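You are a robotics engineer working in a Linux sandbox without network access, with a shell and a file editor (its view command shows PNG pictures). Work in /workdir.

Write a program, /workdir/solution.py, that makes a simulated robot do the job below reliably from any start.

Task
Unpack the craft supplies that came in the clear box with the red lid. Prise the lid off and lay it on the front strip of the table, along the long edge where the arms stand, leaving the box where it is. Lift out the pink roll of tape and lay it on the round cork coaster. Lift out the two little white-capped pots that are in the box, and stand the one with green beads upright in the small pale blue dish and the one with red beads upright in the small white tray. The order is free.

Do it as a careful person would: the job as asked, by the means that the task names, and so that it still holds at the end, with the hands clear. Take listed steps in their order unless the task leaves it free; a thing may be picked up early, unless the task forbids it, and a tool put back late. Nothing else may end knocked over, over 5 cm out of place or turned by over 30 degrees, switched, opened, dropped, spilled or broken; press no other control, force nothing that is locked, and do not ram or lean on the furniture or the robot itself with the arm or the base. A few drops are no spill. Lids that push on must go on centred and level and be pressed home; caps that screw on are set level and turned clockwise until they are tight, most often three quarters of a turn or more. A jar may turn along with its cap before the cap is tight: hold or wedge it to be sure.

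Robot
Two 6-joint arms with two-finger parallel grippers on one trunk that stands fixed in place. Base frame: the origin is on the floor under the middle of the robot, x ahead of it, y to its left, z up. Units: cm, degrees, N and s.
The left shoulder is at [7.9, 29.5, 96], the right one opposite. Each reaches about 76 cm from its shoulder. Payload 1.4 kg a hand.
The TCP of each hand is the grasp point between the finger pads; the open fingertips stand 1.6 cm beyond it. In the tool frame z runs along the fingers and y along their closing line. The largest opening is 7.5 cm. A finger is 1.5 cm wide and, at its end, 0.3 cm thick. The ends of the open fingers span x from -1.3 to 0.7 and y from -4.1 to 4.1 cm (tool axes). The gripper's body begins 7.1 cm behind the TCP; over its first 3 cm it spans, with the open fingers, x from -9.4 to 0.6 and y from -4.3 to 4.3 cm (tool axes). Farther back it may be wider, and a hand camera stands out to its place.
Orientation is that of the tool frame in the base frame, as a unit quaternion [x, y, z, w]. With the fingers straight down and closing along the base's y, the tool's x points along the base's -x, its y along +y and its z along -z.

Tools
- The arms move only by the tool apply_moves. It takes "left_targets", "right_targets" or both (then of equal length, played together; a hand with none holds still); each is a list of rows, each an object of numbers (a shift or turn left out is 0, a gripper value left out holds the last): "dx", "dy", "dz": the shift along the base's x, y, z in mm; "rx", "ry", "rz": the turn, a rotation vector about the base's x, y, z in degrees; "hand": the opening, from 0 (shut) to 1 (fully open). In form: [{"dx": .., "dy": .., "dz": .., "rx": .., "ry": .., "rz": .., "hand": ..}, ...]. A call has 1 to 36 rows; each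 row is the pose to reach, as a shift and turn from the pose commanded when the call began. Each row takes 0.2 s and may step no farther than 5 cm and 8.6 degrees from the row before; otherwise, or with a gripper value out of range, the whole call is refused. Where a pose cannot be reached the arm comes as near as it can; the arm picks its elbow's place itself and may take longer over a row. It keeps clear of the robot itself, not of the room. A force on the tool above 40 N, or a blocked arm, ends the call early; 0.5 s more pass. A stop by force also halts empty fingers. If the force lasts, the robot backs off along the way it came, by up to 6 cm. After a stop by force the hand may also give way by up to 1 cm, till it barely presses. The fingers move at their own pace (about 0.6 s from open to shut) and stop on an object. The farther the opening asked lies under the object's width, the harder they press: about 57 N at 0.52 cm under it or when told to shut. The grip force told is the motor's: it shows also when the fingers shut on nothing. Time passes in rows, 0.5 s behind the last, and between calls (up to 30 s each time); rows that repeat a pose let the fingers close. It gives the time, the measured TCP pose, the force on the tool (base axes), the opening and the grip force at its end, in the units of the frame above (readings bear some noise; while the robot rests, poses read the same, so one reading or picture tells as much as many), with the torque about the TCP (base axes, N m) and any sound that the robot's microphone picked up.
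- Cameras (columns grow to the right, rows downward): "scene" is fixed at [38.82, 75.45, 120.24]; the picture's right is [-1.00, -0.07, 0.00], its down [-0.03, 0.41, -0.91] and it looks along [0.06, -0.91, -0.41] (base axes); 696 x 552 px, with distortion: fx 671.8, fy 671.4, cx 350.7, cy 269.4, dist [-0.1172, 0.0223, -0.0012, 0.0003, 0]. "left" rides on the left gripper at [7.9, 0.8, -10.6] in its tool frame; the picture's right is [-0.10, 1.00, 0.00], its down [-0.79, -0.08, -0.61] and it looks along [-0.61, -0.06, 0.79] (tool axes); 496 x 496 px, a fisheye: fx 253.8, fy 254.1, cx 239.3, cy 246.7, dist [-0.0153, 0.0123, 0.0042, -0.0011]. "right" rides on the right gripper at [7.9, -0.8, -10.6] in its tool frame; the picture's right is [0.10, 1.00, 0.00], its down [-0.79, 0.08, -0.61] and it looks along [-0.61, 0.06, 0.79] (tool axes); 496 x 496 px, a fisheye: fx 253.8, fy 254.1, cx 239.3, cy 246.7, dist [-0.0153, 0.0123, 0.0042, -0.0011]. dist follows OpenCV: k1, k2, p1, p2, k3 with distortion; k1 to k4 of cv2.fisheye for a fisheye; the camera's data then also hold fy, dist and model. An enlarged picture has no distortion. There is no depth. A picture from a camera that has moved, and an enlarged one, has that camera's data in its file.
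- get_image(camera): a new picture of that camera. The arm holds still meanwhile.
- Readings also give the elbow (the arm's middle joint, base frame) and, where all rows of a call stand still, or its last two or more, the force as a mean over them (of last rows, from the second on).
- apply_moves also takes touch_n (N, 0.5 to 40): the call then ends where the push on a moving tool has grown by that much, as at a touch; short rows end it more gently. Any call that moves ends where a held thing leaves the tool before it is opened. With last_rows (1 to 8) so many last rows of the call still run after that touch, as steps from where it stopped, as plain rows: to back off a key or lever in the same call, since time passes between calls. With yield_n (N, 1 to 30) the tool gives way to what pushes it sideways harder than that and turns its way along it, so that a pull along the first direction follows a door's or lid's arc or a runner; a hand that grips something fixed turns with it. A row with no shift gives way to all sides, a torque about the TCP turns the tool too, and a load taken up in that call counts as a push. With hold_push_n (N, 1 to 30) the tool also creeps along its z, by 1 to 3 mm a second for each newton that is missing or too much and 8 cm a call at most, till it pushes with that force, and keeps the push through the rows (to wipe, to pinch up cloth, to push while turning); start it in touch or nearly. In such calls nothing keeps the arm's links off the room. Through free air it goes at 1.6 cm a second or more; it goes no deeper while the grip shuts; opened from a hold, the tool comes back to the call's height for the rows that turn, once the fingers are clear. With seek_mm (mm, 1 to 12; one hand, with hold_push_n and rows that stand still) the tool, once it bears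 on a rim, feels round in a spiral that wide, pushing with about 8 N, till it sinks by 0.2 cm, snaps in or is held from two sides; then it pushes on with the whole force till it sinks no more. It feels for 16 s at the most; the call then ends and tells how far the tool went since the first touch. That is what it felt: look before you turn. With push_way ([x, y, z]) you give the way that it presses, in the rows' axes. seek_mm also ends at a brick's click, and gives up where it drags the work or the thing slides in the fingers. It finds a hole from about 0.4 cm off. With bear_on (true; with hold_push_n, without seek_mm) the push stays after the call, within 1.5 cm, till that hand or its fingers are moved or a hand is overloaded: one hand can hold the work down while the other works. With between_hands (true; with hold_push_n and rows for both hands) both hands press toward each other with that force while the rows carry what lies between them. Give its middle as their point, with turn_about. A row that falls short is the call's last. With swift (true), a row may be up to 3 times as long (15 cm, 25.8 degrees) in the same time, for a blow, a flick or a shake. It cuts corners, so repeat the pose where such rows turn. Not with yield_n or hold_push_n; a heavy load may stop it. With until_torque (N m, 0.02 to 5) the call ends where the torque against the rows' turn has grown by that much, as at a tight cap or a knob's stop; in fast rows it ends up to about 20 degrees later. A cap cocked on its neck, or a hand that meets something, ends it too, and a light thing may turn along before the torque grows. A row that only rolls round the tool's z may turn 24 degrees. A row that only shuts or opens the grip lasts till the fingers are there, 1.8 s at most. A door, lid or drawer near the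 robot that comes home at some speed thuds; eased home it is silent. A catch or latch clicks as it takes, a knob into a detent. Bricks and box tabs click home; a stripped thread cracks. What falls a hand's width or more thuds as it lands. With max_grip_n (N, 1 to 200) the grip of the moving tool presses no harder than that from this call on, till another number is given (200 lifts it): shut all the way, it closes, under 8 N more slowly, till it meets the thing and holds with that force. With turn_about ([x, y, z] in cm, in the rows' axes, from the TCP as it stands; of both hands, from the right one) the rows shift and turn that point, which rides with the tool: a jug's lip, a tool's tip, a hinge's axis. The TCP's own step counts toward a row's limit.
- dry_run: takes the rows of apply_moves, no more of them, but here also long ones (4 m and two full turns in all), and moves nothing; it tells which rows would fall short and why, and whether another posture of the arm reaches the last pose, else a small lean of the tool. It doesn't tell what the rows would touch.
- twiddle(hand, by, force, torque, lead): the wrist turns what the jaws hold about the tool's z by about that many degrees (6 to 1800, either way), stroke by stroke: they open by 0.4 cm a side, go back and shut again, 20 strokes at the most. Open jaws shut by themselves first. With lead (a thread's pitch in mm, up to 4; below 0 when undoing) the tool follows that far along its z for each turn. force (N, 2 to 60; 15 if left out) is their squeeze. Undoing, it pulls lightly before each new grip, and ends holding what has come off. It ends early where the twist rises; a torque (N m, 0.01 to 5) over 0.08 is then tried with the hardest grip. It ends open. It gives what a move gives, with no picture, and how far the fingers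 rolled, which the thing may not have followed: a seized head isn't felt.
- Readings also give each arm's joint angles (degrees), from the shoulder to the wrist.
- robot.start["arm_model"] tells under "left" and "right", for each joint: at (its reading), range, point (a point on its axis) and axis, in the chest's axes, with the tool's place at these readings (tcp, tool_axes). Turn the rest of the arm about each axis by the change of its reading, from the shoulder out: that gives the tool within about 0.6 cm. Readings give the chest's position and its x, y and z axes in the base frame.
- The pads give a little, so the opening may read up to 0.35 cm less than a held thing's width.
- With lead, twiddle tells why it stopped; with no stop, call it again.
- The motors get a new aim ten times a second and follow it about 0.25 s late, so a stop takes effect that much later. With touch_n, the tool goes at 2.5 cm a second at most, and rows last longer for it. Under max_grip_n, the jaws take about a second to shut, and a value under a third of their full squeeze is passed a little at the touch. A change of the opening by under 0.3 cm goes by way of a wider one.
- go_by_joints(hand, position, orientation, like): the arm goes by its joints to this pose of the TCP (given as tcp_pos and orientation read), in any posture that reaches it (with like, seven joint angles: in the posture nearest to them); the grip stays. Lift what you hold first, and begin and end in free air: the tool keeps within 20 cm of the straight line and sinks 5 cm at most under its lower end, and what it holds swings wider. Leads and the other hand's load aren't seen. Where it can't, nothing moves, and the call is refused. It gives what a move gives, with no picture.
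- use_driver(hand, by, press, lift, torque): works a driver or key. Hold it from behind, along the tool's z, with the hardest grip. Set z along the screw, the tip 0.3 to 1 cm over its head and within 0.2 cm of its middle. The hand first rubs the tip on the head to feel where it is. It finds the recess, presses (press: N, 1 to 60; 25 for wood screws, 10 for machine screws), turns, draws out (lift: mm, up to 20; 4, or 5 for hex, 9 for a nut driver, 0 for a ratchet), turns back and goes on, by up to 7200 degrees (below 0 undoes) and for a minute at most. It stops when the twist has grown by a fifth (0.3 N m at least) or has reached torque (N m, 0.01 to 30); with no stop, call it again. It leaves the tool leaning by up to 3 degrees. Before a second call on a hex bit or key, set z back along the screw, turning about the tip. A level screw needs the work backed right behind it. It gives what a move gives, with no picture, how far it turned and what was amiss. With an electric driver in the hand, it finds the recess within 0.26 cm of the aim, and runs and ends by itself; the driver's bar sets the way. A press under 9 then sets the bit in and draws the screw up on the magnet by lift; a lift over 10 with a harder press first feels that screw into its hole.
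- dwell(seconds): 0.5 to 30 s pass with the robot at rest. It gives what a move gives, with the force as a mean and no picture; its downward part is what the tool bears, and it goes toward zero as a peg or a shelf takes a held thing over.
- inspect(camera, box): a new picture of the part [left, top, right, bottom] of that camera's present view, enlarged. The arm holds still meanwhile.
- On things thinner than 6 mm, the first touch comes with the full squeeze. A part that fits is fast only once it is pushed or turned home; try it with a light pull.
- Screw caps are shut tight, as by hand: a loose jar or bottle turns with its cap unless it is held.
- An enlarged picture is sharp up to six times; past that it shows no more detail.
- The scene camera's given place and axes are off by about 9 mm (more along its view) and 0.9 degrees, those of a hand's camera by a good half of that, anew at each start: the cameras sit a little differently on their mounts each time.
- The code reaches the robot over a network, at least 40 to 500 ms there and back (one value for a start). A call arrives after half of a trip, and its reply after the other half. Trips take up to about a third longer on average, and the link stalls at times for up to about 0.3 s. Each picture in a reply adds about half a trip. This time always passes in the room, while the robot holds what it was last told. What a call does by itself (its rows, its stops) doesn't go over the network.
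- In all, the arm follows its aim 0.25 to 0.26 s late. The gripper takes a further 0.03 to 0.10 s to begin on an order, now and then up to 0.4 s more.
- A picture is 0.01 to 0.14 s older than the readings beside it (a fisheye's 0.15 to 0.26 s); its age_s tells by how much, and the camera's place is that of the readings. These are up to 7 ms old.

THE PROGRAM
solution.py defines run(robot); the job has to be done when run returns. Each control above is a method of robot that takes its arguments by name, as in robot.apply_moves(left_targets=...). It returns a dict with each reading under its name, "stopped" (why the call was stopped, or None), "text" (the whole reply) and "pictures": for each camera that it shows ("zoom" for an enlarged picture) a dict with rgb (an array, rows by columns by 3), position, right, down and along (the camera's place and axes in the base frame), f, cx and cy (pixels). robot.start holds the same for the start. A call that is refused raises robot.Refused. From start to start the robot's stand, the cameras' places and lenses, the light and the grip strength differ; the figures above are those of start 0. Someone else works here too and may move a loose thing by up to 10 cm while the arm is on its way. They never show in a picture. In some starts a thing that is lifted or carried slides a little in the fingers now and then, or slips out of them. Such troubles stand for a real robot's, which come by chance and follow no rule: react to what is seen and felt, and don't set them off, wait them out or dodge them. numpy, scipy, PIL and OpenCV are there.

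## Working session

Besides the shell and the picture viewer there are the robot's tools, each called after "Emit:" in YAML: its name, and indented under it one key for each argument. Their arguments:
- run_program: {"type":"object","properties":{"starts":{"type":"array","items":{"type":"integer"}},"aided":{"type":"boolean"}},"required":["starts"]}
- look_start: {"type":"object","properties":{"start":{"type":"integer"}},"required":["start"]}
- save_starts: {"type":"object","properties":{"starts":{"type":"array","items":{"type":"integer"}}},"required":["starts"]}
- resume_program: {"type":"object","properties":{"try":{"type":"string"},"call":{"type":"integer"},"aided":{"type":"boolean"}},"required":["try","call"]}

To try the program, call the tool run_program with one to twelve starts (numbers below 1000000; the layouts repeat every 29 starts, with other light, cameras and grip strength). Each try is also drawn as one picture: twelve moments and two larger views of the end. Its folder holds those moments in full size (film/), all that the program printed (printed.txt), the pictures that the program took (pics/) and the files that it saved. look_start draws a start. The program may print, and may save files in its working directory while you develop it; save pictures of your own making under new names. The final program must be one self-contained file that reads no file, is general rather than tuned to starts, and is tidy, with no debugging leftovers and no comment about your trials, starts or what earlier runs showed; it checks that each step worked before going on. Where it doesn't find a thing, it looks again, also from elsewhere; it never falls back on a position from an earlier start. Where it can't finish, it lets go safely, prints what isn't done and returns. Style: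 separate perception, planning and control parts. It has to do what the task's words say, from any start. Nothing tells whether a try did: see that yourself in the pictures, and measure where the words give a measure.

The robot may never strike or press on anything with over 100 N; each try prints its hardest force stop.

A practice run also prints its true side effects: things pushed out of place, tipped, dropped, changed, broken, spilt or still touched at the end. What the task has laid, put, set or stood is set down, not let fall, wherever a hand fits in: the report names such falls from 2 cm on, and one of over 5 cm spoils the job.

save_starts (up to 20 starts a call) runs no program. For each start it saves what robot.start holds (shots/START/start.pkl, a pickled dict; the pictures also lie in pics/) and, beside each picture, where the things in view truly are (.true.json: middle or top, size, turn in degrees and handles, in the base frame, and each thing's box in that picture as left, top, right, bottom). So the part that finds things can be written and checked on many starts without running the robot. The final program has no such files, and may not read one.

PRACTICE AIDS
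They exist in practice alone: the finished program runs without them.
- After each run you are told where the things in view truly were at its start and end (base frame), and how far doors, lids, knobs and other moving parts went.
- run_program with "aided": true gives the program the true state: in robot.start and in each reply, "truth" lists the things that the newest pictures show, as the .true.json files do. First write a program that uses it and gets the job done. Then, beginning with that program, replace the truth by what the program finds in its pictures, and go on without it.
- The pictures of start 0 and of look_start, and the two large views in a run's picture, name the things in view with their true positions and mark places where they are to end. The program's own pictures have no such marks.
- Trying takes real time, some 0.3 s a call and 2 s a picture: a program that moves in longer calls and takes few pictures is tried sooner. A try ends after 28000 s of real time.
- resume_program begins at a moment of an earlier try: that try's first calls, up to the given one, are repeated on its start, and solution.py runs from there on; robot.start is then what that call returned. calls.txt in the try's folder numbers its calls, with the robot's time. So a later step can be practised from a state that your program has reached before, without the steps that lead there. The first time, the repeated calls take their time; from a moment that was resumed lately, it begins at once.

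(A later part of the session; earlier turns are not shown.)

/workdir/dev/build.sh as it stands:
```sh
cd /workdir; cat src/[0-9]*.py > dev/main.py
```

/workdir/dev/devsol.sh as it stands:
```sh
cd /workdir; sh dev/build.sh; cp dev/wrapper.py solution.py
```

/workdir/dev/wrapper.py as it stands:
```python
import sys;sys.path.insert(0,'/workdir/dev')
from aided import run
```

Emit:
run_program:
  starts: [128,129,130,131,132,133]

```text
start 128: the program ran to its end; ended at 341 s after 167 calls; force stops 0; side effects: none; picture: runs/044_start128/film.png
truly, at the start (base frame, cm): food box middle [46.0, 7.0, 77.0], turned 0.0 degrees; roll of washi tape middle [41.5, 7.0, 75.1], turned -90.0 degrees; round cork coaster middle [58.0, -5.0, 74.2], turned -90.0 degrees; pot of green drills middle [46.2, 7.0, 76.6], turned -90.0 degrees; small glazed dish middle [60.2, 7.2, 74.8], turned -90.0 degrees; pot of red drills middle [50.8, 7.0, 76.6], turned -90.0 degrees; white drill tray middle [62.0, 18.5, 74.5], turned -96.0 degrees; lid middle [46.0, 7.0, 79.9], turned 0.0 degrees; pink drill pen middle [57.0, 17.5, 74.6], turned -87.0 degrees; lid of the clear wax pot middle [59.8, 29.0, 75.4], turned -90.0 degrees; piece of pink wax middle [59.8, 29.0, 74.8], turned -40.0 degrees; clear wax pot middle [59.8, 29.0, 74.7], turned -90.0 degrees; lid of the clear wax pot middle [61.5, 33.5, 75.4], turned -90.0 degrees; piece of pink wax middle [61.5, 33.5, 74.8], turned -65.0 degrees; clear wax pot middle [61.5, 33.5, 74.7], turned -90.0 degrees; cream drawstring pouch middle [64.8, 42.8, 75.3]
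truly, at the end (base frame, cm): food box middle [46.2, 6.8, 77.0], turned 0.0 degrees; roll of washi tape middle [58.0, -5.0, 75.2], turned -159.0 degrees; round cork coaster middle [58.2, -5.0, 74.2], turned -90.0 degrees; pot of green drills middle [60.4, 7.2, 76.6], turned -113.0 degrees; small glazed dish middle [60.2, 7.2, 74.8], turned -90.0 degrees; pot of red drills middle [62.2, 18.3, 76.5], turned -102.0 degrees; white drill tray middle [62.0, 18.5, 74.5], turned -96.0 degrees; lid middle [36.8, 26.4, 75.3], turned -90.0 degrees; multi-placer of the blue drill pen middle [57.2, -30.9, 74.4], turned -102.0 degrees; lid of the clear wax pot middle [59.8, 29.0, 75.4], turned -90.0 degrees; blue flat-backed gem middle [59.1, -37.0, 74.4], turned -90.0 degrees; blue drill pen middle [58.5, -25.0, 74.6], turned -102.0 degrees; piece of pink wax middle [59.8, 29.0, 74.8], turned -40.0 degrees; clear wax pot middle [59.8, 29.0, 74.7], turned -90.0 degrees; yellow flat-backed gem middle [59.4, -39.7, 74.4], turned -90.0 degrees; pink drill pen middle [57.0, 17.5, 74.6], turned -87.0 degrees
truly, parts that move: upper arm of the tweezers turns from 0 (shut) to 3 (open) degrees: -0 at the start, -0 to -0 on the way, -0 at the end
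All is done.

start 129: the program ran to its end; ended at 250 s after 153 calls; force stops 0; side effects: none; picture: runs/044_start129/film.png
truly, at the start (base frame, cm): food box middle [36.0, -3.0, 77.0], turned 0.0 degrees; roll of washi tape middle [31.5, -3.0, 75.1], turned -90.0 degrees; round cork coaster middle [48.0, -15.0, 74.2], turned -90.0 degrees; pot of green drills middle [36.2, -3.0, 76.6], turned -90.0 degrees; small glazed dish middle [50.2, -2.8, 74.8], turned -90.0 degrees; pot of red drills middle [40.8, -3.0, 76.6], turned -90.0 degrees; white drill tray middle [52.0, 8.5, 74.5], turned -96.0 degrees; lid middle [36.0, -3.0, 79.9], turned 0.0 degrees; blue drill pen middle [48.5, -35.0, 74.6], turned -102.0 degrees; pink drill pen middle [47.0, 7.5, 74.6], turned -87.0 degrees; multi-placer of the blue drill pen middle [47.2, -40.9, 74.4], turned -102.0 degrees; lid of the clear wax pot middle [49.8, 19.0, 75.4], turned -90.0 degrees; multi-placer of the pink drill pen middle [47.3, 1.5, 74.4], turned -87.0 degrees; piece of pink wax middle [49.8, 19.0, 74.8], turned -40.0 degrees; clear wax pot middle [49.8, 19.0, 74.7], turned -90.0 degrees; lid of the clear wax pot middle [51.5, 23.5, 75.4], turned -90.0 degrees
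truly, at the end (base frame, cm): food box middle [36.4, -3.5, 77.0], turned -6.0 degrees; roll of washi tape middle [31.9, -3.0, 75.1], turned -96.0 degrees; round cork coaster middle [48.0, -15.0, 74.2], turned -90.0 degrees; pot of green drills middle [36.6, -3.5, 76.6], turned -96.0 degrees; small glazed dish middle [50.2, -2.8, 74.8], turned -90.0 degrees; pot of red drills middle [41.2, -4.0, 76.6], turned -96.0 degrees; white drill tray middle [52.0, 8.5, 74.5], turned -96.0 degrees; blue drill pen middle [48.5, -35.0, 74.6], turned -102.0 degrees; lid of the clear wax pot middle [51.5, 23.5, 75.4], turned -90.0 degrees; lid of the clear wax pot middle [49.8, 19.0, 75.4], turned -90.0 degrees; piece of pink wax middle [51.5, 23.5, 74.8], turned -65.0 degrees; clear wax pot middle [51.5, 23.5, 74.7], turned -90.0 degrees; piece of pink wax middle [49.8, 19.0, 74.8], turned -40.0 degrees; clear wax pot middle [49.8, 19.0, 74.7], turned -90.0 degrees; cream drawstring pouch middle [54.8, 32.8, 75.3]; lid middle [36.4, -3.5, 80.1], turned -5.0 degrees
A step failed: the lid's rim was missed
A step failed: the lid's rim was missed
A step failed: the lid's rim was missed
A step failed: the lid's rim was missed
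A step failed: the lid's rim was missed
A step failed: the lid's rim was missed
A step failed: the lid's rim was missed
A step failed: the lid's rim was missed
Not done: lid on the front strip, pot of red beads at the tray, pot of green beads at the dish, roll of tape at the coaster

start 130: the program ran to its end; ended at 1072 s after 437 calls; force stops 0; side effects: none; picture: runs/044_start130/film.png
truly, at the start (base frame, cm): food box middle [46.0, 2.0, 77.0], turned 0.0 degrees; roll of washi tape middle [41.5, 2.0, 75.1], turned -90.0 degrees; round cork coaster middle [58.0, -10.0, 74.2], turned -90.0 degrees; pot of green drills middle [46.2, 2.0, 76.6], turned -90.0 degrees; small glazed dish middle [60.2, 2.2, 74.8], turned -90.0 degrees; pot of red drills middle [50.8, 2.0, 76.6], turned -90.0 degrees; white drill tray middle [62.0, 13.5, 74.5], turned -96.0 degrees; lid middle [46.0, 2.0, 79.9], turned 0.0 degrees; pink drill pen middle [57.0, 12.5, 74.6], turned -87.0 degrees; lid of the clear wax pot middle [59.8, 24.0, 75.4], turned -90.0 degrees; piece of pink wax middle [59.8, 24.0, 74.8], turned -40.0 degrees; clear wax pot middle [59.8, 24.0, 74.7], turned -90.0 degrees; lid of the clear wax pot middle [61.5, 28.5, 75.4], turned -90.0 degrees; piece of pink wax middle [61.5, 28.5, 74.8], turned -65.0 degrees; clear wax pot middle [61.5, 28.5, 74.7], turned -90.0 degrees; cream drawstring pouch middle [64.8, 37.8, 75.3]
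truly, at the end (base frame, cm): food box middle [44.7, 1.7, 77.0], turned -2.0 degrees; roll of washi tape middle [40.2, 1.8, 75.1], turned -92.0 degrees; round cork coaster middle [58.0, -10.0, 74.2], turned -90.0 degrees; pot of green drills middle [45.8, 2.2, 76.6], turned -96.0 degrees; small glazed dish middle [60.2, 2.2, 74.8], turned -90.0 degrees; pot of red drills middle [62.3, 13.5, 76.5], turned -102.0 degrees; white drill tray middle [62.0, 13.5, 74.5], turned -96.0 degrees; lid middle [36.6, 21.1, 75.3], turned -89.0 degrees; multi-placer of the blue drill pen middle [57.2, -35.9, 74.4], turned -102.0 degrees; blue drill pen middle [58.5, -30.0, 74.6], turned -102.0 degrees; red flat-backed gem middle [58.7, -39.3, 74.4], turned -90.0 degrees; lid of the clear wax pot middle [59.8, 24.0, 75.4], turned -90.0 degrees; lid of the pot of green drills middle [45.8, 2.2, 78.7], turned -96.0 degrees; blue flat-backed gem middle [59.1, -42.0, 74.4], turned -90.0 degrees; piece of pink wax middle [59.8, 24.0, 74.8], turned -40.0 degrees; clear wax pot middle [59.8, 24.0, 74.7], turned -90.0 degrees
truly, parts that move: upper arm of the tweezers turns from 0 (shut) to 3 (open) degrees: -0 at the start, -0 to -0 on the way, -0 at the end
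A step failed: could not settle over the dish
A step failed: could not settle over the dish
A step failed: the fingers met something on their way down to the tape
A step failed: could not settle over the green
A step failed: the fingers met something on their way down to the tape
A step failed: could not settle over the green
A step failed: the fingers met something on their way down to the tape
A step failed: could not settle over the green
A step failed: the fingers met something on their way down to the tape
A step failed: could not settle over the green
Not done: pot of red beads at the tray, pot of green beads at the dish, roll of tape at the coaster

start 131: the program ran to its end; ended at 274 s after 165 calls; force stops 0; side effects: none; picture: runs/044_start131/film.png
truly, at the start (base frame, cm): food box middle [41.0, -3.0, 77.0], turned 0.0 degrees; roll of washi tape middle [36.5, -3.0, 75.1], turned -90.0 degrees; round cork coaster middle [53.0, -15.0, 74.2], turned -90.0 degrees; pot of green drills middle [41.2, -3.0, 76.6], turned -90.0 degrees; small glazed dish middle [55.2, -2.8, 74.8], turned -90.0 degrees; pot of red drills middle [45.8, -3.0, 76.6], turned -90.0 degrees; white drill tray middle [57.0, 8.5, 74.5], turned -96.0 degrees; lid middle [41.0, -3.0, 79.9], turned 0.0 degrees; pink drill pen middle [52.0, 7.5, 74.6], turned -87.0 degrees; lid of the clear wax pot middle [54.8, 19.0, 75.4], turned -90.0 degrees; piece of pink wax middle [54.8, 19.0, 74.8], turned -40.0 degrees; clear wax pot middle [54.8, 19.0, 74.7], turned -90.0 degrees; blue drill pen middle [53.5, -35.0, 74.6], turned -102.0 degrees; multi-placer of the pink drill pen middle [52.3, 1.5, 74.4], turned -87.0 degrees; lid of the clear wax pot middle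 [56.5, 23.5, 75.4], turned -90.0 degrees; piece of pink wax middle [56.5, 23.5, 74.8], turned -65.0 degrees
truly, at the end (base frame, cm): food box middle [40.9, -3.2, 77.0], turned 0.0 degrees; roll of washi tape middle [53.0, -15.0, 75.2], turned -163.0 degrees; round cork coaster middle [53.1, -14.9, 74.2], turned -89.0 degrees; pot of green drills middle [55.1, -3.0, 76.6], turned -118.0 degrees; small glazed dish middle [55.2, -2.8, 74.8], turned -90.0 degrees; pot of red drills middle [57.2, 8.4, 76.5], turned -112.0 degrees; white drill tray middle [57.0, 8.5, 74.5], turned -96.0 degrees; lid middle [31.8, -22.2, 75.3], turned 89.0 degrees; blue drill pen middle [53.5, -35.0, 74.6], turned -102.0 degrees; lid of the clear wax pot middle [56.5, 23.5, 75.4], turned -90.0 degrees; lid of the clear wax pot middle [54.8, 19.0, 75.4], turned -90.0 degrees; piece of pink wax middle [56.5, 23.5, 74.8], turned -65.0 degrees; clear wax pot middle [56.5, 23.5, 74.7], turned -90.0 degrees; piece of pink wax middle [54.8, 19.0, 74.8], turned -40.0 degrees; clear wax pot middle [54.8, 19.0, 74.7], turned -90.0 degrees; cream drawstring pouch middle [59.8, 32.8, 75.3]
truly, parts that move: upper arm of the tweezers turns from 0 (shut) to 3 (open) degrees: -0 at the start, -0 to -0 on the way, -0 at the end
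All is done.

start 132: the program ran to its end; ended at 281 s after 164 calls; force stops 0; side effects: none; picture: runs/044_start132/film.png
truly, at the start (base frame, cm): food box middle [36.0, 2.0, 77.0], turned 0.0 degrees; roll of washi tape middle [31.5, 2.0, 75.1], turned -90.0 degrees; round cork coaster middle [48.0, -10.0, 74.2], turned -90.0 degrees; pot of green drills middle [36.2, 2.0, 76.6], turned -90.0 degrees; small glazed dish middle [50.2, 2.2, 74.8], turned -90.0 degrees; pot of red drills middle [40.8, 2.0, 76.6], turned -90.0 degrees; white drill tray middle [52.0, 13.5, 74.5], turned -96.0 degrees; lid middle [36.0, 2.0, 79.9], turned 0.0 degrees; pink drill pen middle [47.0, 12.5, 74.6], turned -87.0 degrees; multi-placer of the pink drill pen middle [47.3, 6.5, 74.4], turned -87.0 degrees; lid of the clear wax pot middle [49.8, 24.0, 75.4], turned -90.0 degrees; piece of pink wax middle [49.8, 24.0, 74.8], turned -40.0 degrees; clear wax pot middle [49.8, 24.0, 74.7], turned -90.0 degrees; lid of the clear wax pot middle [51.5, 28.5, 75.4], turned -90.0 degrees; piece of pink wax middle [51.5, 28.5, 74.8], turned -65.0 degrees; clear wax pot middle [51.5, 28.5, 74.7], turned -90.0 degrees
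truly, at the end (base frame, cm): food box middle [36.4, 1.7, 77.0], turned 0.0 degrees; roll of washi tape middle [47.8, -9.9, 75.2], turned -160.0 degrees; round cork coaster middle [48.0, -10.0, 74.2], turned -90.0 degrees; pot of green drills middle [50.1, 2.3, 76.6], turned -80.0 degrees; small glazed dish middle [50.2, 2.2, 74.8], turned -90.0 degrees; pot of red drills middle [51.9, 13.5, 76.5], turned -93.0 degrees; white drill tray middle [52.0, 13.5, 74.5], turned -96.0 degrees; lid middle [26.4, 21.0, 75.3], turned -89.0 degrees; multi-placer of the blue drill pen middle [47.2, -35.9, 74.4], turned -102.0 degrees; blue drill pen middle [48.5, -30.0, 74.6], turned -102.0 degrees; lid of the clear wax pot middle [49.8, 24.0, 75.4], turned -90.0 degrees; lid of the clear wax pot middle [51.5, 28.5, 75.4], turned -90.0 degrees; piece of pink wax middle [49.8, 24.0, 74.8], turned -40.0 degrees; clear wax pot middle [49.8, 24.0, 74.7], turned -90.0 degrees; green drill tray middle [50.0, -42.0, 74.5], turned -82.0 degrees; piece of pink wax middle [51.5, 28.5, 74.8], turned -65.0 degrees
truly, parts that move: upper arm of the tweezers turns from 0 (shut) to 3 (open) degrees: -0 at the start, -0 to -0 on the way, -0 at the end
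All is done.

start 133: the program ran to its end; ended at 386 s after 203 calls; force stops 0; side effects: drill pot green tipped; kit box was pushed out of place; picture: runs/044_start133/film.png
truly, at the start (base frame, cm): food box middle [41.0, 2.0, 77.0], turned 0.0 degrees; roll of washi tape middle [36.5, 2.0, 75.1], turned -90.0 degrees; round cork coaster middle [53.0, -10.0, 74.2], turned -90.0 degrees; pot of green drills middle [41.2, 2.0, 76.6], turned -90.0 degrees; small glazed dish middle [55.2, 2.2, 74.8], turned -90.0 degrees; pot of red drills middle [45.8, 2.0, 76.6], turned -90.0 degrees; white drill tray middle [57.0, 13.5, 74.5], turned -96.0 degrees; lid middle [41.0, 2.0, 79.9], turned 0.0 degrees; pink drill pen middle [52.0, 12.5, 74.6], turned -87.0 degrees; lid of the clear wax pot middle [54.8, 24.0, 75.4], turned -90.0 degrees; piece of pink wax middle [54.8, 24.0, 74.8], turned -40.0 degrees; clear wax pot middle [54.8, 24.0, 74.7], turned -90.0 degrees; multi-placer of the pink drill pen middle [52.3, 6.5, 74.4], turned -87.0 degrees; lid of the clear wax pot middle [56.5, 28.5, 75.4], turned -90.0 degrees; piece of pink wax middle [56.5, 28.5, 74.8], turned -65.0 degrees; clear wax pot middle [56.5, 28.5, 74.7], turned -90.0 degrees
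truly, at the end (base frame, cm): food box middle [38.1, 16.9, 77.0], turned -20.0 degrees; roll of washi tape middle [34.6, 19.4, 75.1], turned -106.0 degrees; round cork coaster middle [53.0, -10.0, 74.2], turned -90.0 degrees; pot of green drills middle [39.1, 17.8, 75.8], turned 174.0 degrees; small glazed dish middle [55.2, 2.2, 74.8], turned -90.0 degrees; pot of red drills middle [42.7, 17.4, 76.6], turned -118.0 degrees; white drill tray middle [57.0, 13.5, 74.5], turned -96.0 degrees; lid middle [38.1, 16.9, 79.9], turned -20.0 degrees; lid of the pot of green drills middle [38.4, 15.8, 75.9], turned 174.0 degrees; blue drill pen middle [53.5, -30.0, 74.6], turned -102.0 degrees; green drill tray middle [55.0, -42.0, 74.5], turned -82.0 degrees; lid of the clear wax pot middle [54.8, 24.0, 75.4], turned -90.0 degrees; piece of pink wax middle [54.8, 24.0, 74.8], turned -40.0 degrees; lid of the clear wax pot middle [56.5, 28.5, 75.4], turned -90.0 degrees; clear wax pot middle [54.8, 24.0, 74.7], turned -90.0 degrees; piece of pink wax middle [56.5, 28.5, 74.8], turned -65.0 degrees
A step failed: the lid has not come loose
A step failed: the lid has not come loose
A step failed: the lid has not come loose
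A step failed: the lid has not come loose
A step failed: the lid has not come loose
A step failed: the lid has not come loose
A step failed: the lid has not come loose
A step failed: the lid has not come loose
Not done: lid on the front strip, pot of red beads at the tray, pot of green beads at the dish, roll of tape at the coaster
```

```bash
cd /workdir && ls runs/044_start129 && ls runs/044_start129/pics | head -80 && sed -n 1,70p runs/044_start129/calls.txt | cut -c1-220
```

```text
calls.txt
film
film.png
pics
printed.txt
solution.py
000_left.json
000_left.png
000_right.json
000_right.png
000_scene.json
000_scene.png
004_left.json
004_left.png
005_right.json
005_right.png
008_left.json
008_left.png
009_right.json
009_right.png
013_left.json
013_left.png
014_right.json
014_right.png
037_right.json
037_right.png
041_right.json
041_right.png
046_right.json
046_right.png
059_right.json
059_right.png
062_right.json
062_right.png
068_right.json
068_right.png
081_right.json
081_right.png
084_right.json
084_right.png
088_right.json
088_right.png
100_right.json
100_right.png
104_right.json
104_right.png
109_right.json
109_right.png
118_right.json
118_right.png
122_right.json
122_right.png
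125_right.json
125_right.png
136_right.json
136_right.png
139_right.json
139_right.png
144_right.json
144_right.png
153_right.json
153_right.png
156_right.json
156_right.png
159_right.json
159_right.png
171_right.json
171_right.png
174_right.json
174_right.png
178_right.json
178_right.png
1 4.7 s apply_moves
2 6.4 s dwell
3 6.6 s get_image
4 7.1 s get_image
5 9.0 s apply_moves
6 10.7 s dwell
7 10.9 s get_image
8 11.3 s get_image
9 13.5 s apply_moves
10 15.2 s dwell
11 15.4 s get_image
12 15.8 s get_image
13 17.9 s apply_moves
14 19.5 s apply_moves
15 21.1 s apply_moves
16 23.1 s apply_moves
17 25.5 s apply_moves
18 27.4 s apply_moves
19 29.4 s apply_moves
20 31.5 s apply_moves
21 33.5 s apply_moves
22 35.5 s apply_moves
23 37.4 s apply_moves
24 41.0 s apply_moves
25 43.1 s apply_moves
26 46.5 s apply_moves
27 49.5 s apply_moves
28 51.2 s dwell
29 51.5 s get_image
30 54.3 s apply_moves
31 56.0 s dwell
32 56.2 s get_image
33 58.1 s apply_moves
34 59.7 s apply_moves
35 61.4 s dwell
36 61.6 s get_image
37 63.3 s apply_moves
38 64.9 s apply_moves
39 66.4 s apply_moves
40 68.5 s apply_moves
41 70.2 s apply_moves
42 71.9 s apply_moves
43 73.8 s apply_moves
44 76.4 s apply_moves
45 78.1 s dwell
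46 78.3 s get_image
47 81.3 s apply_moves
48 83.0 s dwell
49 83.2 s get_image
50 85.2 s apply_moves
51 86.8 s apply_moves
52 88.5 s dwell
53 88.7 s get_image
54 90.5 s apply_moves
55 92.0 s apply_moves
56 93.5 s apply_moves
57 95.5 s apply_moves
58 97.2 s apply_moves
59 99.0 s apply_moves
60 100.9 s apply_moves
61 103.5 s apply_moves
62 105.2 s dwell
63 105.4 s get_image
64 108.3 s apply_moves
65 110.0 s dwell
66 110.2 s get_image
67 112.2 s apply_moves
68 113.9 s dwell
69 114.1 s get_image
70 115.8 s apply_moves
```

View /workdir/runs/044_start129/film.png

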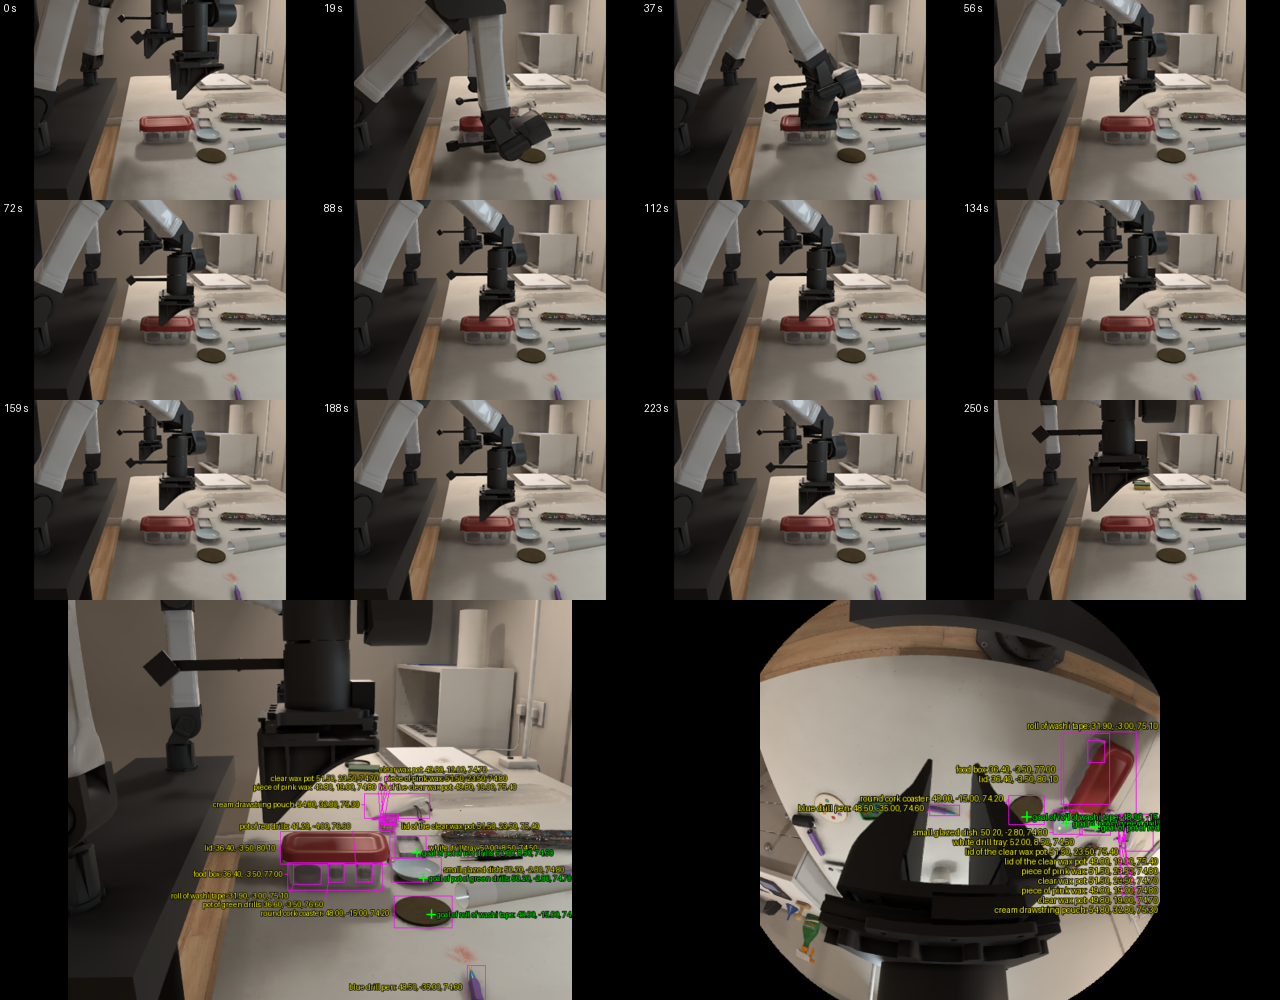

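```bash
cd /workdir && cp solution.py dev/final_044.py && sh dev/devsol.sh
```

```text
(no output)
```

Emit:
run_program:
  starts: [129,130,133]
  aided: true

```text
start 129: the program ran to its end; ended at 277 s after 167 calls; force stops 0; side effects: none; picture: runs/045_start129/film.png
truly, at the start (base frame, cm): food box middle [36.0, -3.0, 77.0], turned 0.0 degrees; roll of washi tape middle [31.5, -3.0, 75.1], turned -90.0 degrees; round cork coaster middle [48.0, -15.0, 74.2], turned -90.0 degrees; pot of green drills middle [36.2, -3.0, 76.6], turned -90.0 degrees; small glazed dish middle [50.2, -2.8, 74.8], turned -90.0 degrees; pot of red drills middle [40.8, -3.0, 76.6], turned -90.0 degrees; white drill tray middle [52.0, 8.5, 74.5], turned -96.0 degrees; lid middle [36.0, -3.0, 79.9], turned 0.0 degrees; blue drill pen middle [48.5, -35.0, 74.6], turned -102.0 degrees; pink drill pen middle [47.0, 7.5, 74.6], turned -87.0 degrees; multi-placer of the blue drill pen middle [47.2, -40.9, 74.4], turned -102.0 degrees; lid of the clear wax pot middle [49.8, 19.0, 75.4], turned -90.0 degrees; multi-placer of the pink drill pen middle [47.3, 1.5, 74.4], turned -87.0 degrees; piece of pink wax middle [49.8, 19.0, 74.8], turned -40.0 degrees; clear wax pot middle [49.8, 19.0, 74.7], turned -90.0 degrees; lid of the clear wax pot middle [51.5, 23.5, 75.4], turned -90.0 degrees
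truly, at the end (base frame, cm): food box middle [32.3, -4.9, 77.0], turned -28.0 degrees; roll of washi tape middle [29.1, -1.9, 75.1], turned -126.0 degrees; round cork coaster middle [48.0, -15.0, 74.2], turned -90.0 degrees; pot of green drills middle [33.7, -3.4, 76.6], turned -135.0 degrees; small glazed dish middle [50.2, -2.8, 74.8], turned -90.0 degrees; pot of red drills middle [36.5, -4.8, 76.6], turned 159.0 degrees; white drill tray middle [52.0, 8.5, 74.5], turned -96.0 degrees; blue drill pen middle [48.5, -35.0, 74.6], turned -102.0 degrees; lid of the clear wax pot middle [51.5, 23.5, 75.4], turned -90.0 degrees; lid of the clear wax pot middle [49.8, 19.0, 75.4], turned -90.0 degrees; piece of pink wax middle [51.5, 23.5, 74.8], turned -65.0 degrees; clear wax pot middle [51.5, 23.5, 74.7], turned -90.0 degrees; piece of pink wax middle [49.8, 19.0, 74.8], turned -40.0 degrees; clear wax pot middle [49.8, 19.0, 74.7], turned -90.0 degrees; cream drawstring pouch middle [54.8, 32.8, 75.3]; lid middle [32.3, -4.9, 80.1], turned -28.0 degrees
A step failed: the lid's rim was missed
A step failed: the lid's rim was missed
A step failed: the lid's rim was missed
A step failed: the lid's rim was missed
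A step failed: the lid's rim was missed
A step failed: the lid's rim was missed
A step failed: the lid snapped home again
A step failed: the lid's rim was missed
Not done: lid on the front strip, pot of red beads at the tray, pot of green beads at the dish, roll of tape at the coaster

start 130: the program ran to its end; ended at 1089 s after 437 calls; force stops 0; side effects: none; picture: runs/045_start130/film.png
truly, at the start (base frame, cm): food box middle [46.0, 2.0, 77.0], turned 0.0 degrees; roll of washi tape middle [41.5, 2.0, 75.1], turned -90.0 degrees; round cork coaster middle [58.0, -10.0, 74.2], turned -90.0 degrees; pot of green drills middle [46.2, 2.0, 76.6], turned -90.0 degrees; small glazed dish middle [60.2, 2.2, 74.8], turned -90.0 degrees; pot of red drills middle [50.8, 2.0, 76.6], turned -90.0 degrees; white drill tray middle [62.0, 13.5, 74.5], turned -96.0 degrees; lid middle [46.0, 2.0, 79.9], turned 0.0 degrees; pink drill pen middle [57.0, 12.5, 74.6], turned -87.0 degrees; lid of the clear wax pot middle [59.8, 24.0, 75.4], turned -90.0 degrees; piece of pink wax middle [59.8, 24.0, 74.8], turned -40.0 degrees; clear wax pot middle [59.8, 24.0, 74.7], turned -90.0 degrees; lid of the clear wax pot middle [61.5, 28.5, 75.4], turned -90.0 degrees; piece of pink wax middle [61.5, 28.5, 74.8], turned -65.0 degrees; clear wax pot middle [61.5, 28.5, 74.7], turned -90.0 degrees; cream drawstring pouch middle [64.8, 37.8, 75.3]
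truly, at the end (base frame, cm): food box middle [44.3, 2.5, 77.0], turned 1.0 degrees; roll of washi tape middle [39.9, 2.3, 75.1], turned -88.0 degrees; round cork coaster middle [58.0, -10.0, 74.2], turned -90.0 degrees; pot of green drills middle [45.1, 2.5, 76.6], turned -88.0 degrees; small glazed dish middle [60.2, 2.2, 74.8], turned -90.0 degrees; pot of red drills middle [62.3, 13.4, 76.5], turned -118.0 degrees; white drill tray middle [62.0, 13.5, 74.5], turned -96.0 degrees; lid middle [36.9, 21.1, 75.3], turned -89.0 degrees; multi-placer of the blue drill pen middle [57.2, -35.9, 74.4], turned -102.0 degrees; blue drill pen middle [58.5, -30.0, 74.6], turned -102.0 degrees; red flat-backed gem middle [58.7, -39.3, 74.4], turned -90.0 degrees; lid of the pot of green drills middle [45.1, 2.5, 78.7], turned -88.0 degrees; lid of the clear wax pot middle [59.8, 24.0, 75.4], turned -90.0 degrees; blue flat-backed gem middle [59.1, -42.0, 74.4], turned -90.0 degrees; piece of pink wax middle [59.8, 24.0, 74.8], turned -40.0 degrees; clear wax pot middle [59.8, 24.0, 74.7], turned -90.0 degrees
truly, parts that move: upper arm of the tweezers turns from 0 (shut) to 3 (open) degrees: -0 at the start, -0 to -0 on the way, -0 at the end
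A step failed: could not settle over the dish
A step failed: could not settle over the dish
A step failed: the fingers met something on their way down to the tape
A step failed: could not settle over the green
A step failed: the fingers met something on their way down to the tape
A step failed: could not settle over the green
A step failed: the fingers met something on their way down to the tape
A step failed: could not settle over the green
A step failed: the fingers met something on their way down to the tape
A step failed: could not settle over the green
Not done: pot of red beads at the tray, pot of green beads at the dish, roll of tape at the coaster

start 133: the program ran to its end; ended at 426 s after 213 calls; force stops 0; side effects: kit box was pushed out of place; picture: runs/045_start133/film.png
truly, at the start (base frame, cm): food box middle [41.0, 2.0, 77.0], turned 0.0 degrees; roll of washi tape middle [36.5, 2.0, 75.1], turned -90.0 degrees; round cork coaster middle [53.0, -10.0, 74.2], turned -90.0 degrees; pot of green drills middle [41.2, 2.0, 76.6], turned -90.0 degrees; small glazed dish middle [55.2, 2.2, 74.8], turned -90.0 degrees; pot of red drills middle [45.8, 2.0, 76.6], turned -90.0 degrees; white drill tray middle [57.0, 13.5, 74.5], turned -96.0 degrees; lid middle [41.0, 2.0, 79.9], turned 0.0 degrees; pink drill pen middle [52.0, 12.5, 74.6], turned -87.0 degrees; lid of the clear wax pot middle [54.8, 24.0, 75.4], turned -90.0 degrees; piece of pink wax middle [54.8, 24.0, 74.8], turned -40.0 degrees; clear wax pot middle [54.8, 24.0, 74.7], turned -90.0 degrees; multi-placer of the pink drill pen middle [52.3, 6.5, 74.4], turned -87.0 degrees; lid of the clear wax pot middle [56.5, 28.5, 75.4], turned -90.0 degrees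; piece of pink wax middle [56.5, 28.5, 74.8], turned -65.0 degrees; clear wax pot middle [56.5, 28.5, 74.7], turned -90.0 degrees
truly, at the end (base frame, cm): food box middle [37.2, 13.7, 77.0], turned -17.0 degrees; roll of washi tape middle [33.6, 15.9, 75.1], turned -102.0 degrees; round cork coaster middle [53.0, -10.0, 74.2], turned -90.0 degrees; pot of green drills middle [37.7, 14.6, 76.6], turned -95.0 degrees; small glazed dish middle [55.2, 2.2, 74.8], turned -90.0 degrees; pot of red drills middle [41.6, 13.3, 76.6], turned -98.0 degrees; white drill tray middle [57.0, 13.5, 74.5], turned -96.0 degrees; lid middle [37.2, 13.7, 79.9], turned -17.0 degrees; blue drill pen middle [53.5, -30.0, 74.6], turned -102.0 degrees; green drill tray middle [55.0, -42.0, 74.5], turned -82.0 degrees; lid of the clear wax pot middle [54.8, 24.0, 75.4], turned -90.0 degrees; piece of pink wax middle [54.8, 24.0, 74.8], turned -40.0 degrees; lid of the clear wax pot middle [56.5, 28.5, 75.4], turned -90.0 degrees; clear wax pot middle [54.8, 24.0, 74.7], turned -90.0 degrees; piece of pink wax middle [56.5, 28.5, 74.8], turned -65.0 degrees; clear wax pot middle [56.5, 28.5, 74.7], turned -90.0 degrees
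A step failed: the lid has not come loose
A step failed: the lid has not come loose
A step failed: the lid has not come loose
A step failed: the lid has not come loose
A step failed: the arm fell short of its aim
A step failed: the lid has not come loose
A step failed: the lid has not come loose
A step failed: the lid has not come loose
Not done: lid on the front strip, pot of red beads at the tray, pot of green beads at the dish, roll of tape at the coaster
```

```bash
cd /workdir; echo 129; cut -c1-170 runs/045_start129/notes.txt | head -42; echo; echo 133; cut -c1-170 runs/045_start133/notes.txt | head -60
```

```text
129
  0s v-1 mount [ 0.08 -0.57  0.38] 0.12
  0s v-1 mount [-0.89 -0.53 -0.57] 0.83
  0s v-1 start [35.48 -3.23 80.53] table 74.58 ['li1', 'li2']
  6s v0 look l li4 fix [-0.5 0.2 0.4 0.1 2.8 0.3] err [-0.6 -0.2] +-0.0 z0.4
  6s v1 look r li14 fix [0.4 0.8 0.5 0.0 -1.0 -0.1] err [-0.8 -0.4] +-0.0 z0.2
 10s v2 look l li9 fix [0.4 0.2 -0.1 0.4 0.8 -0.1] err [-0.8 -0.5] +-0.0 z0.2
 10s v3 look r li1 fix [-0.1 0.1 0.1 0.0 -0.1 -0.1] err [-0.9 -0.5] +-0.0 z0.2
 15s v4 look l li2 fix [0.1 0.1 -0.1 0.2 0.3 -0.2] err [-0.9 -0.5] +-0.0 z0.2
 15s v5 look r li2 fix [0.1 -0.0 0.1 0.1 0.0 -0.1] err [-0.9 -0.5] +-0.0 z0.2
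 24s v5 under [-0.14  4.37 -0.48 -0.03 -4.38 -0.42]
 26s v5    TRUE box [36.0, -3.7, 77.0] -24 0
 26s v5    TRUE tape [31.9, -1.8, 75.1] -114 0
 26s v5    TRUE green [36.2, -3.7, 76.6] -114 0
 26s v5    TRUE red [40.4, -5.6, 76.6] -114 0
 26s v5 press 10.00 None [ 1.34  3.59 -0.49 -1.91 -3.38 -0.3 ] ['pop']
 28s v5    TRUE box [35.1, -3.0, 77.6] -39 10
 28s v5    TRUE tape [32.2, 0.0, 75.8] -134 10
 28s v5    TRUE green [35.5, -3.4, 77.2] -135 10
 28s v5    TRUE red [38.6, -7.2, 77.0] -144 10
 28s v5    TRUE lid [34.8, -3.4, 80.7] -38 10
 28s v5 press 18 None [ 2.89  2.35  1.02 -3.22 -2.49 -0.86] ['pop']
 36s v5    TRUE box [34.1, -2.5, 77.0] -26 0
 36s v5    TRUE tape [30.3, -0.5, 75.1] -121 0
 36s v5    TRUE green [34.6, -2.8, 76.6] -122 0
 36s v5    TRUE red [38.4, -5.9, 76.6] -131 0
 46s v6 look r li501/1 fix [0.0 -0.0 -0.1 -0.3 0.1 0.1] err [-0.8 0.1] +-0.0 z0.2
 51s v7 look r li14 fix [0.0 -0.2 -0.4 -0.2 0.1 0.4] err [-0.8 0.6] +-0.0 z0.2
 55s v8 look r li3 fix [-0.0 -0.0 -0.1 -0.6 -0.0 0.0] err [-0.8 0.5] +-0.0 z0.2
 59s v8 lid down [-0.04 -0.13 -0.16]
 60s v8 lid grip 0.00 ['pop']
 62s v8 PRINT A step failed: the lid's rim was missed
 68s v9 look r li8 fix [0.0 0.4 0.3 0.6 0.1 0.9] err [-0.8 0.5] +-0.0 z0.2
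 73s v10 look r li8 fix [0.0 -0.2 -0.3 -0.4 -0.2 0.2] err [-0.9 0.7] +-0.0 z0.2
 77s v11 look r li3 fix [0.0 0.0 -0.0 -0.5 -0.1 -0.0] err [-0.9 0.6] +-0.0 z0.2
 81s v11 lid down [-0.08 -0.17 -0.24]
 82s v11 lid grip 0.00 ['pop']
 84s v11 PRINT A step failed: the lid's rim was missed
 90s v12 look r li6 fix [-0.0 0.3 0.2 0.5 0.1 0.8] err [-0.9 0.6] +-0.0 z0.1
 95s v13 look r li6 fix [0.0 -0.2 -0.2 -0.3 -0.3 0.2] err [-0.9 0.7] +-0.0 z0.2
102s v14 look r li2 fix [0.0 0.0 -0.1 -0.4 -0.1 0.0] err [-0.9 0.7] +-0.0 z0.1
107s v14 lid down [-0.34 -0.14 -0.35]
109s v14 lid grip 0.00 ['pop']

133
  0s v-1 mount [-0.31  0.02  0.49] 0.11
  0s v-1 mount [ 0.54 -0.61 -0.24] 0.17
  0s v-1 start [41.02  2.78 79.92] table 73.97 ['li3', 'li7']
  6s v0 look l li10 fix [-0.2 0.8 -0.8 0.2 -5.1 -0.9] err [0.7 0.4] +-0.0 z0.8
  6s v1 look r li1 fix [0.4 0.1 -0.2 -0.5 -0.9 -0.2] err [0.6 0.3] +-0.0 z0.8
 10s v2 look l li6 fix [0.1 0.5 -0.2 -1.0 0.6 -0.0] err [0.6 0.2] +-0.0 z1.1
 10s v3 look r li2 fix [0.2 -0.1 -0.0 -0.0 0.1 -0.1] err [0.6 0.3] +-0.0 z1.1
 15s v4 look l li6 fix [-0.3 0.3 -0.1 -0.9 0.3 -0.5] err [0.5 0.2] +-0.0 z1.3
 15s v5 look r li1 fix [0.0 -0.1 0.0 -0.2 0.1 -0.0] err [0.5 0.2] +-0.0 z1.3
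 24s v5 under [-0.11  4.23 -0.27 -0.2  -4.28 -0.7 ]
 26s v5    TRUE box [39.8, 6.8, 77.4] -14 6
 26s v5    TRUE tape [35.4, 7.7, 75.5] -104 6
 26s v5    TRUE green [40.0, 6.7, 77.0] -104 6
 26s v5    TRUE red [44.4, 5.6, 77.0] -104 6
 26s v5 press 10.00 None [-2.96 -0.47 -0.44 -2.68  0.47  0.04] []
 28s v5 press 18 None [-2.88 -0.51 -0.38 -2.63  0.6   0.08] []
 30s v5    TRUE box [40.2, 7.9, 77.0] -12 0
 30s v5    TRUE tape [35.8, 9.0, 75.1] -102 0
 30s v5    TRUE green [40.4, 7.9, 76.6] -102 0
 30s v5    TRUE red [44.9, 7.0, 76.6] -102 0
 30s v5 press 26 None [-2.47 -0.44  0.87 -1.96  0.65  1.57] []
 32s v5 press 34 None [-2.24 -0.28  2.36 -1.58  0.54  3.1 ] []
 34s v5 press 41 None [-1.96 -0.1   4.04 -1.22  0.38  4.69] []
 46s v5 PRINT A step failed: the lid has not come loose
 49s v6 look l li601/0 fix [-0.0 -0.0 -0.1 0.0 -0.2 -0.0] err [0.3 0.8] +-0.0 z1.3
 49s v7 look r li5 fix [-0.1 0.2 0.0 0.2 0.0 0.2] err [0.5 0.4] +-0.0 z1.4
 54s v8 look l li7 fix [0.5 0.2 -0.0 -0.6 0.3 1.0] err [0.4 0.3] +-0.0 z1.6
 54s v9 look r li2 fix [-0.1 -0.2 0.0 -0.4 -0.0 -0.1] err [0.3 0.3] +-0.0 z1.6
 58s v10 look l li2 fix [0.0 0.1 -0.1 -0.0 -0.2 0.2] err [0.3 0.3] +-0.0 z1.6
 58s v11 look r li1 fix [-0.0 -0.1 0.0 -0.3 0.1 0.0] err [0.3 0.3] +-0.0 z1.6
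 68s v11 under [ 0.07  4.33 -0.48 -0.12 -4.42 -0.67]
 70s v11    TRUE box [39.8, 11.2, 77.9] -24 16
 70s v11    TRUE tape [35.6, 12.8, 76.0] -114 16
 70s v11    TRUE green [40.7, 12.9, 77.0] -112 16
 70s v11    TRUE red [44.6, 11.1, 77.0] -116 16
 70s v11    TRUE lid [40.2, 12.0, 80.7] -24 16
 70s v11 press 10.00 None [-2.3  -1.28 -0.86 -1.99 -0.65  1.41] []
 72s v11 press 18 None [-2.51 -1.34 -0.23 -1.6  -0.34  1.75] []
 74s v11 press 26 None [-2.32 -1.07  0.66 -1.24 -0.48  1.97] []
 76s v11    TRUE box [40.2, 11.4, 78.2] -20 23
 76s v11    TRUE tape [36.0, 13.0, 76.2] -111 23
 76s v11    TRUE green [40.9, 12.9, 77.1] -108 23
 76s v11    TRUE red [45.0, 11.4, 77.1] -113 23
 76s v11    TRUE lid [40.6, 12.4, 80.9] -20 23
 76s v11 press 34 None [-1.4  -0.52  2.25 -0.3  -0.3   3.66] []
 78s v11    TRUE box [39.8, 10.1, 77.0] -20 0
 78s v11    TRUE tape [35.8, 12.4, 75.1] -110 0
 78s v11    TRUE green [40.2, 11.0, 76.6] -107 0
 78s v11    TRUE red [44.2, 9.6, 76.6] -111 0
 78s v11 press 41 None [-1.22 -0.02  3.54 -0.15 -0.26  4.96] []
 89s v11 PRINT A step failed: the lid has not come loose
 93s v12 look l li116/0 fix [-0.0 -0.0 -0.0 0.1 -0.1 -0.0] err [0.2 0.6] +-0.0 z1.6
 93s v13 look r li4 fix [-0.1 0.2 -0.1 0.1 -0.1 0.3] err [0.3 0.2] +-0.0 z1.7
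 97s v14 look l li1 fix [-0.0 -0.0 -0.1 0.1 -0.1 0.0] err [0.4 0.2] +-0.0 z1.7
 97s v15 look r li2 fix [0.0 -0.1 -0.0 -0.3 -0.1 -0.1] err [0.3 0.3] +-0.0 z1.6
102s v16 look l li2 fix [0.0 0.1 -0.1 -0.0 -0.1 0.1] err [0.3 0.2] +-0.0 z1.7
102s v17 look r li1 fix [-0.0 -0.1 -0.0 -0.2 0.1 -0.0] err [0.3 0.3] +-0.0 z1.7
112s v17 under [ 0.1   4.55 -0.76 -0.09 -4.38 -0.7 ]
114s v17    TRUE box [39.8, 12.6, 78.2] -20 22
114s v17    TRUE tape [35.9, 14.3, 76.0] -108 22
```

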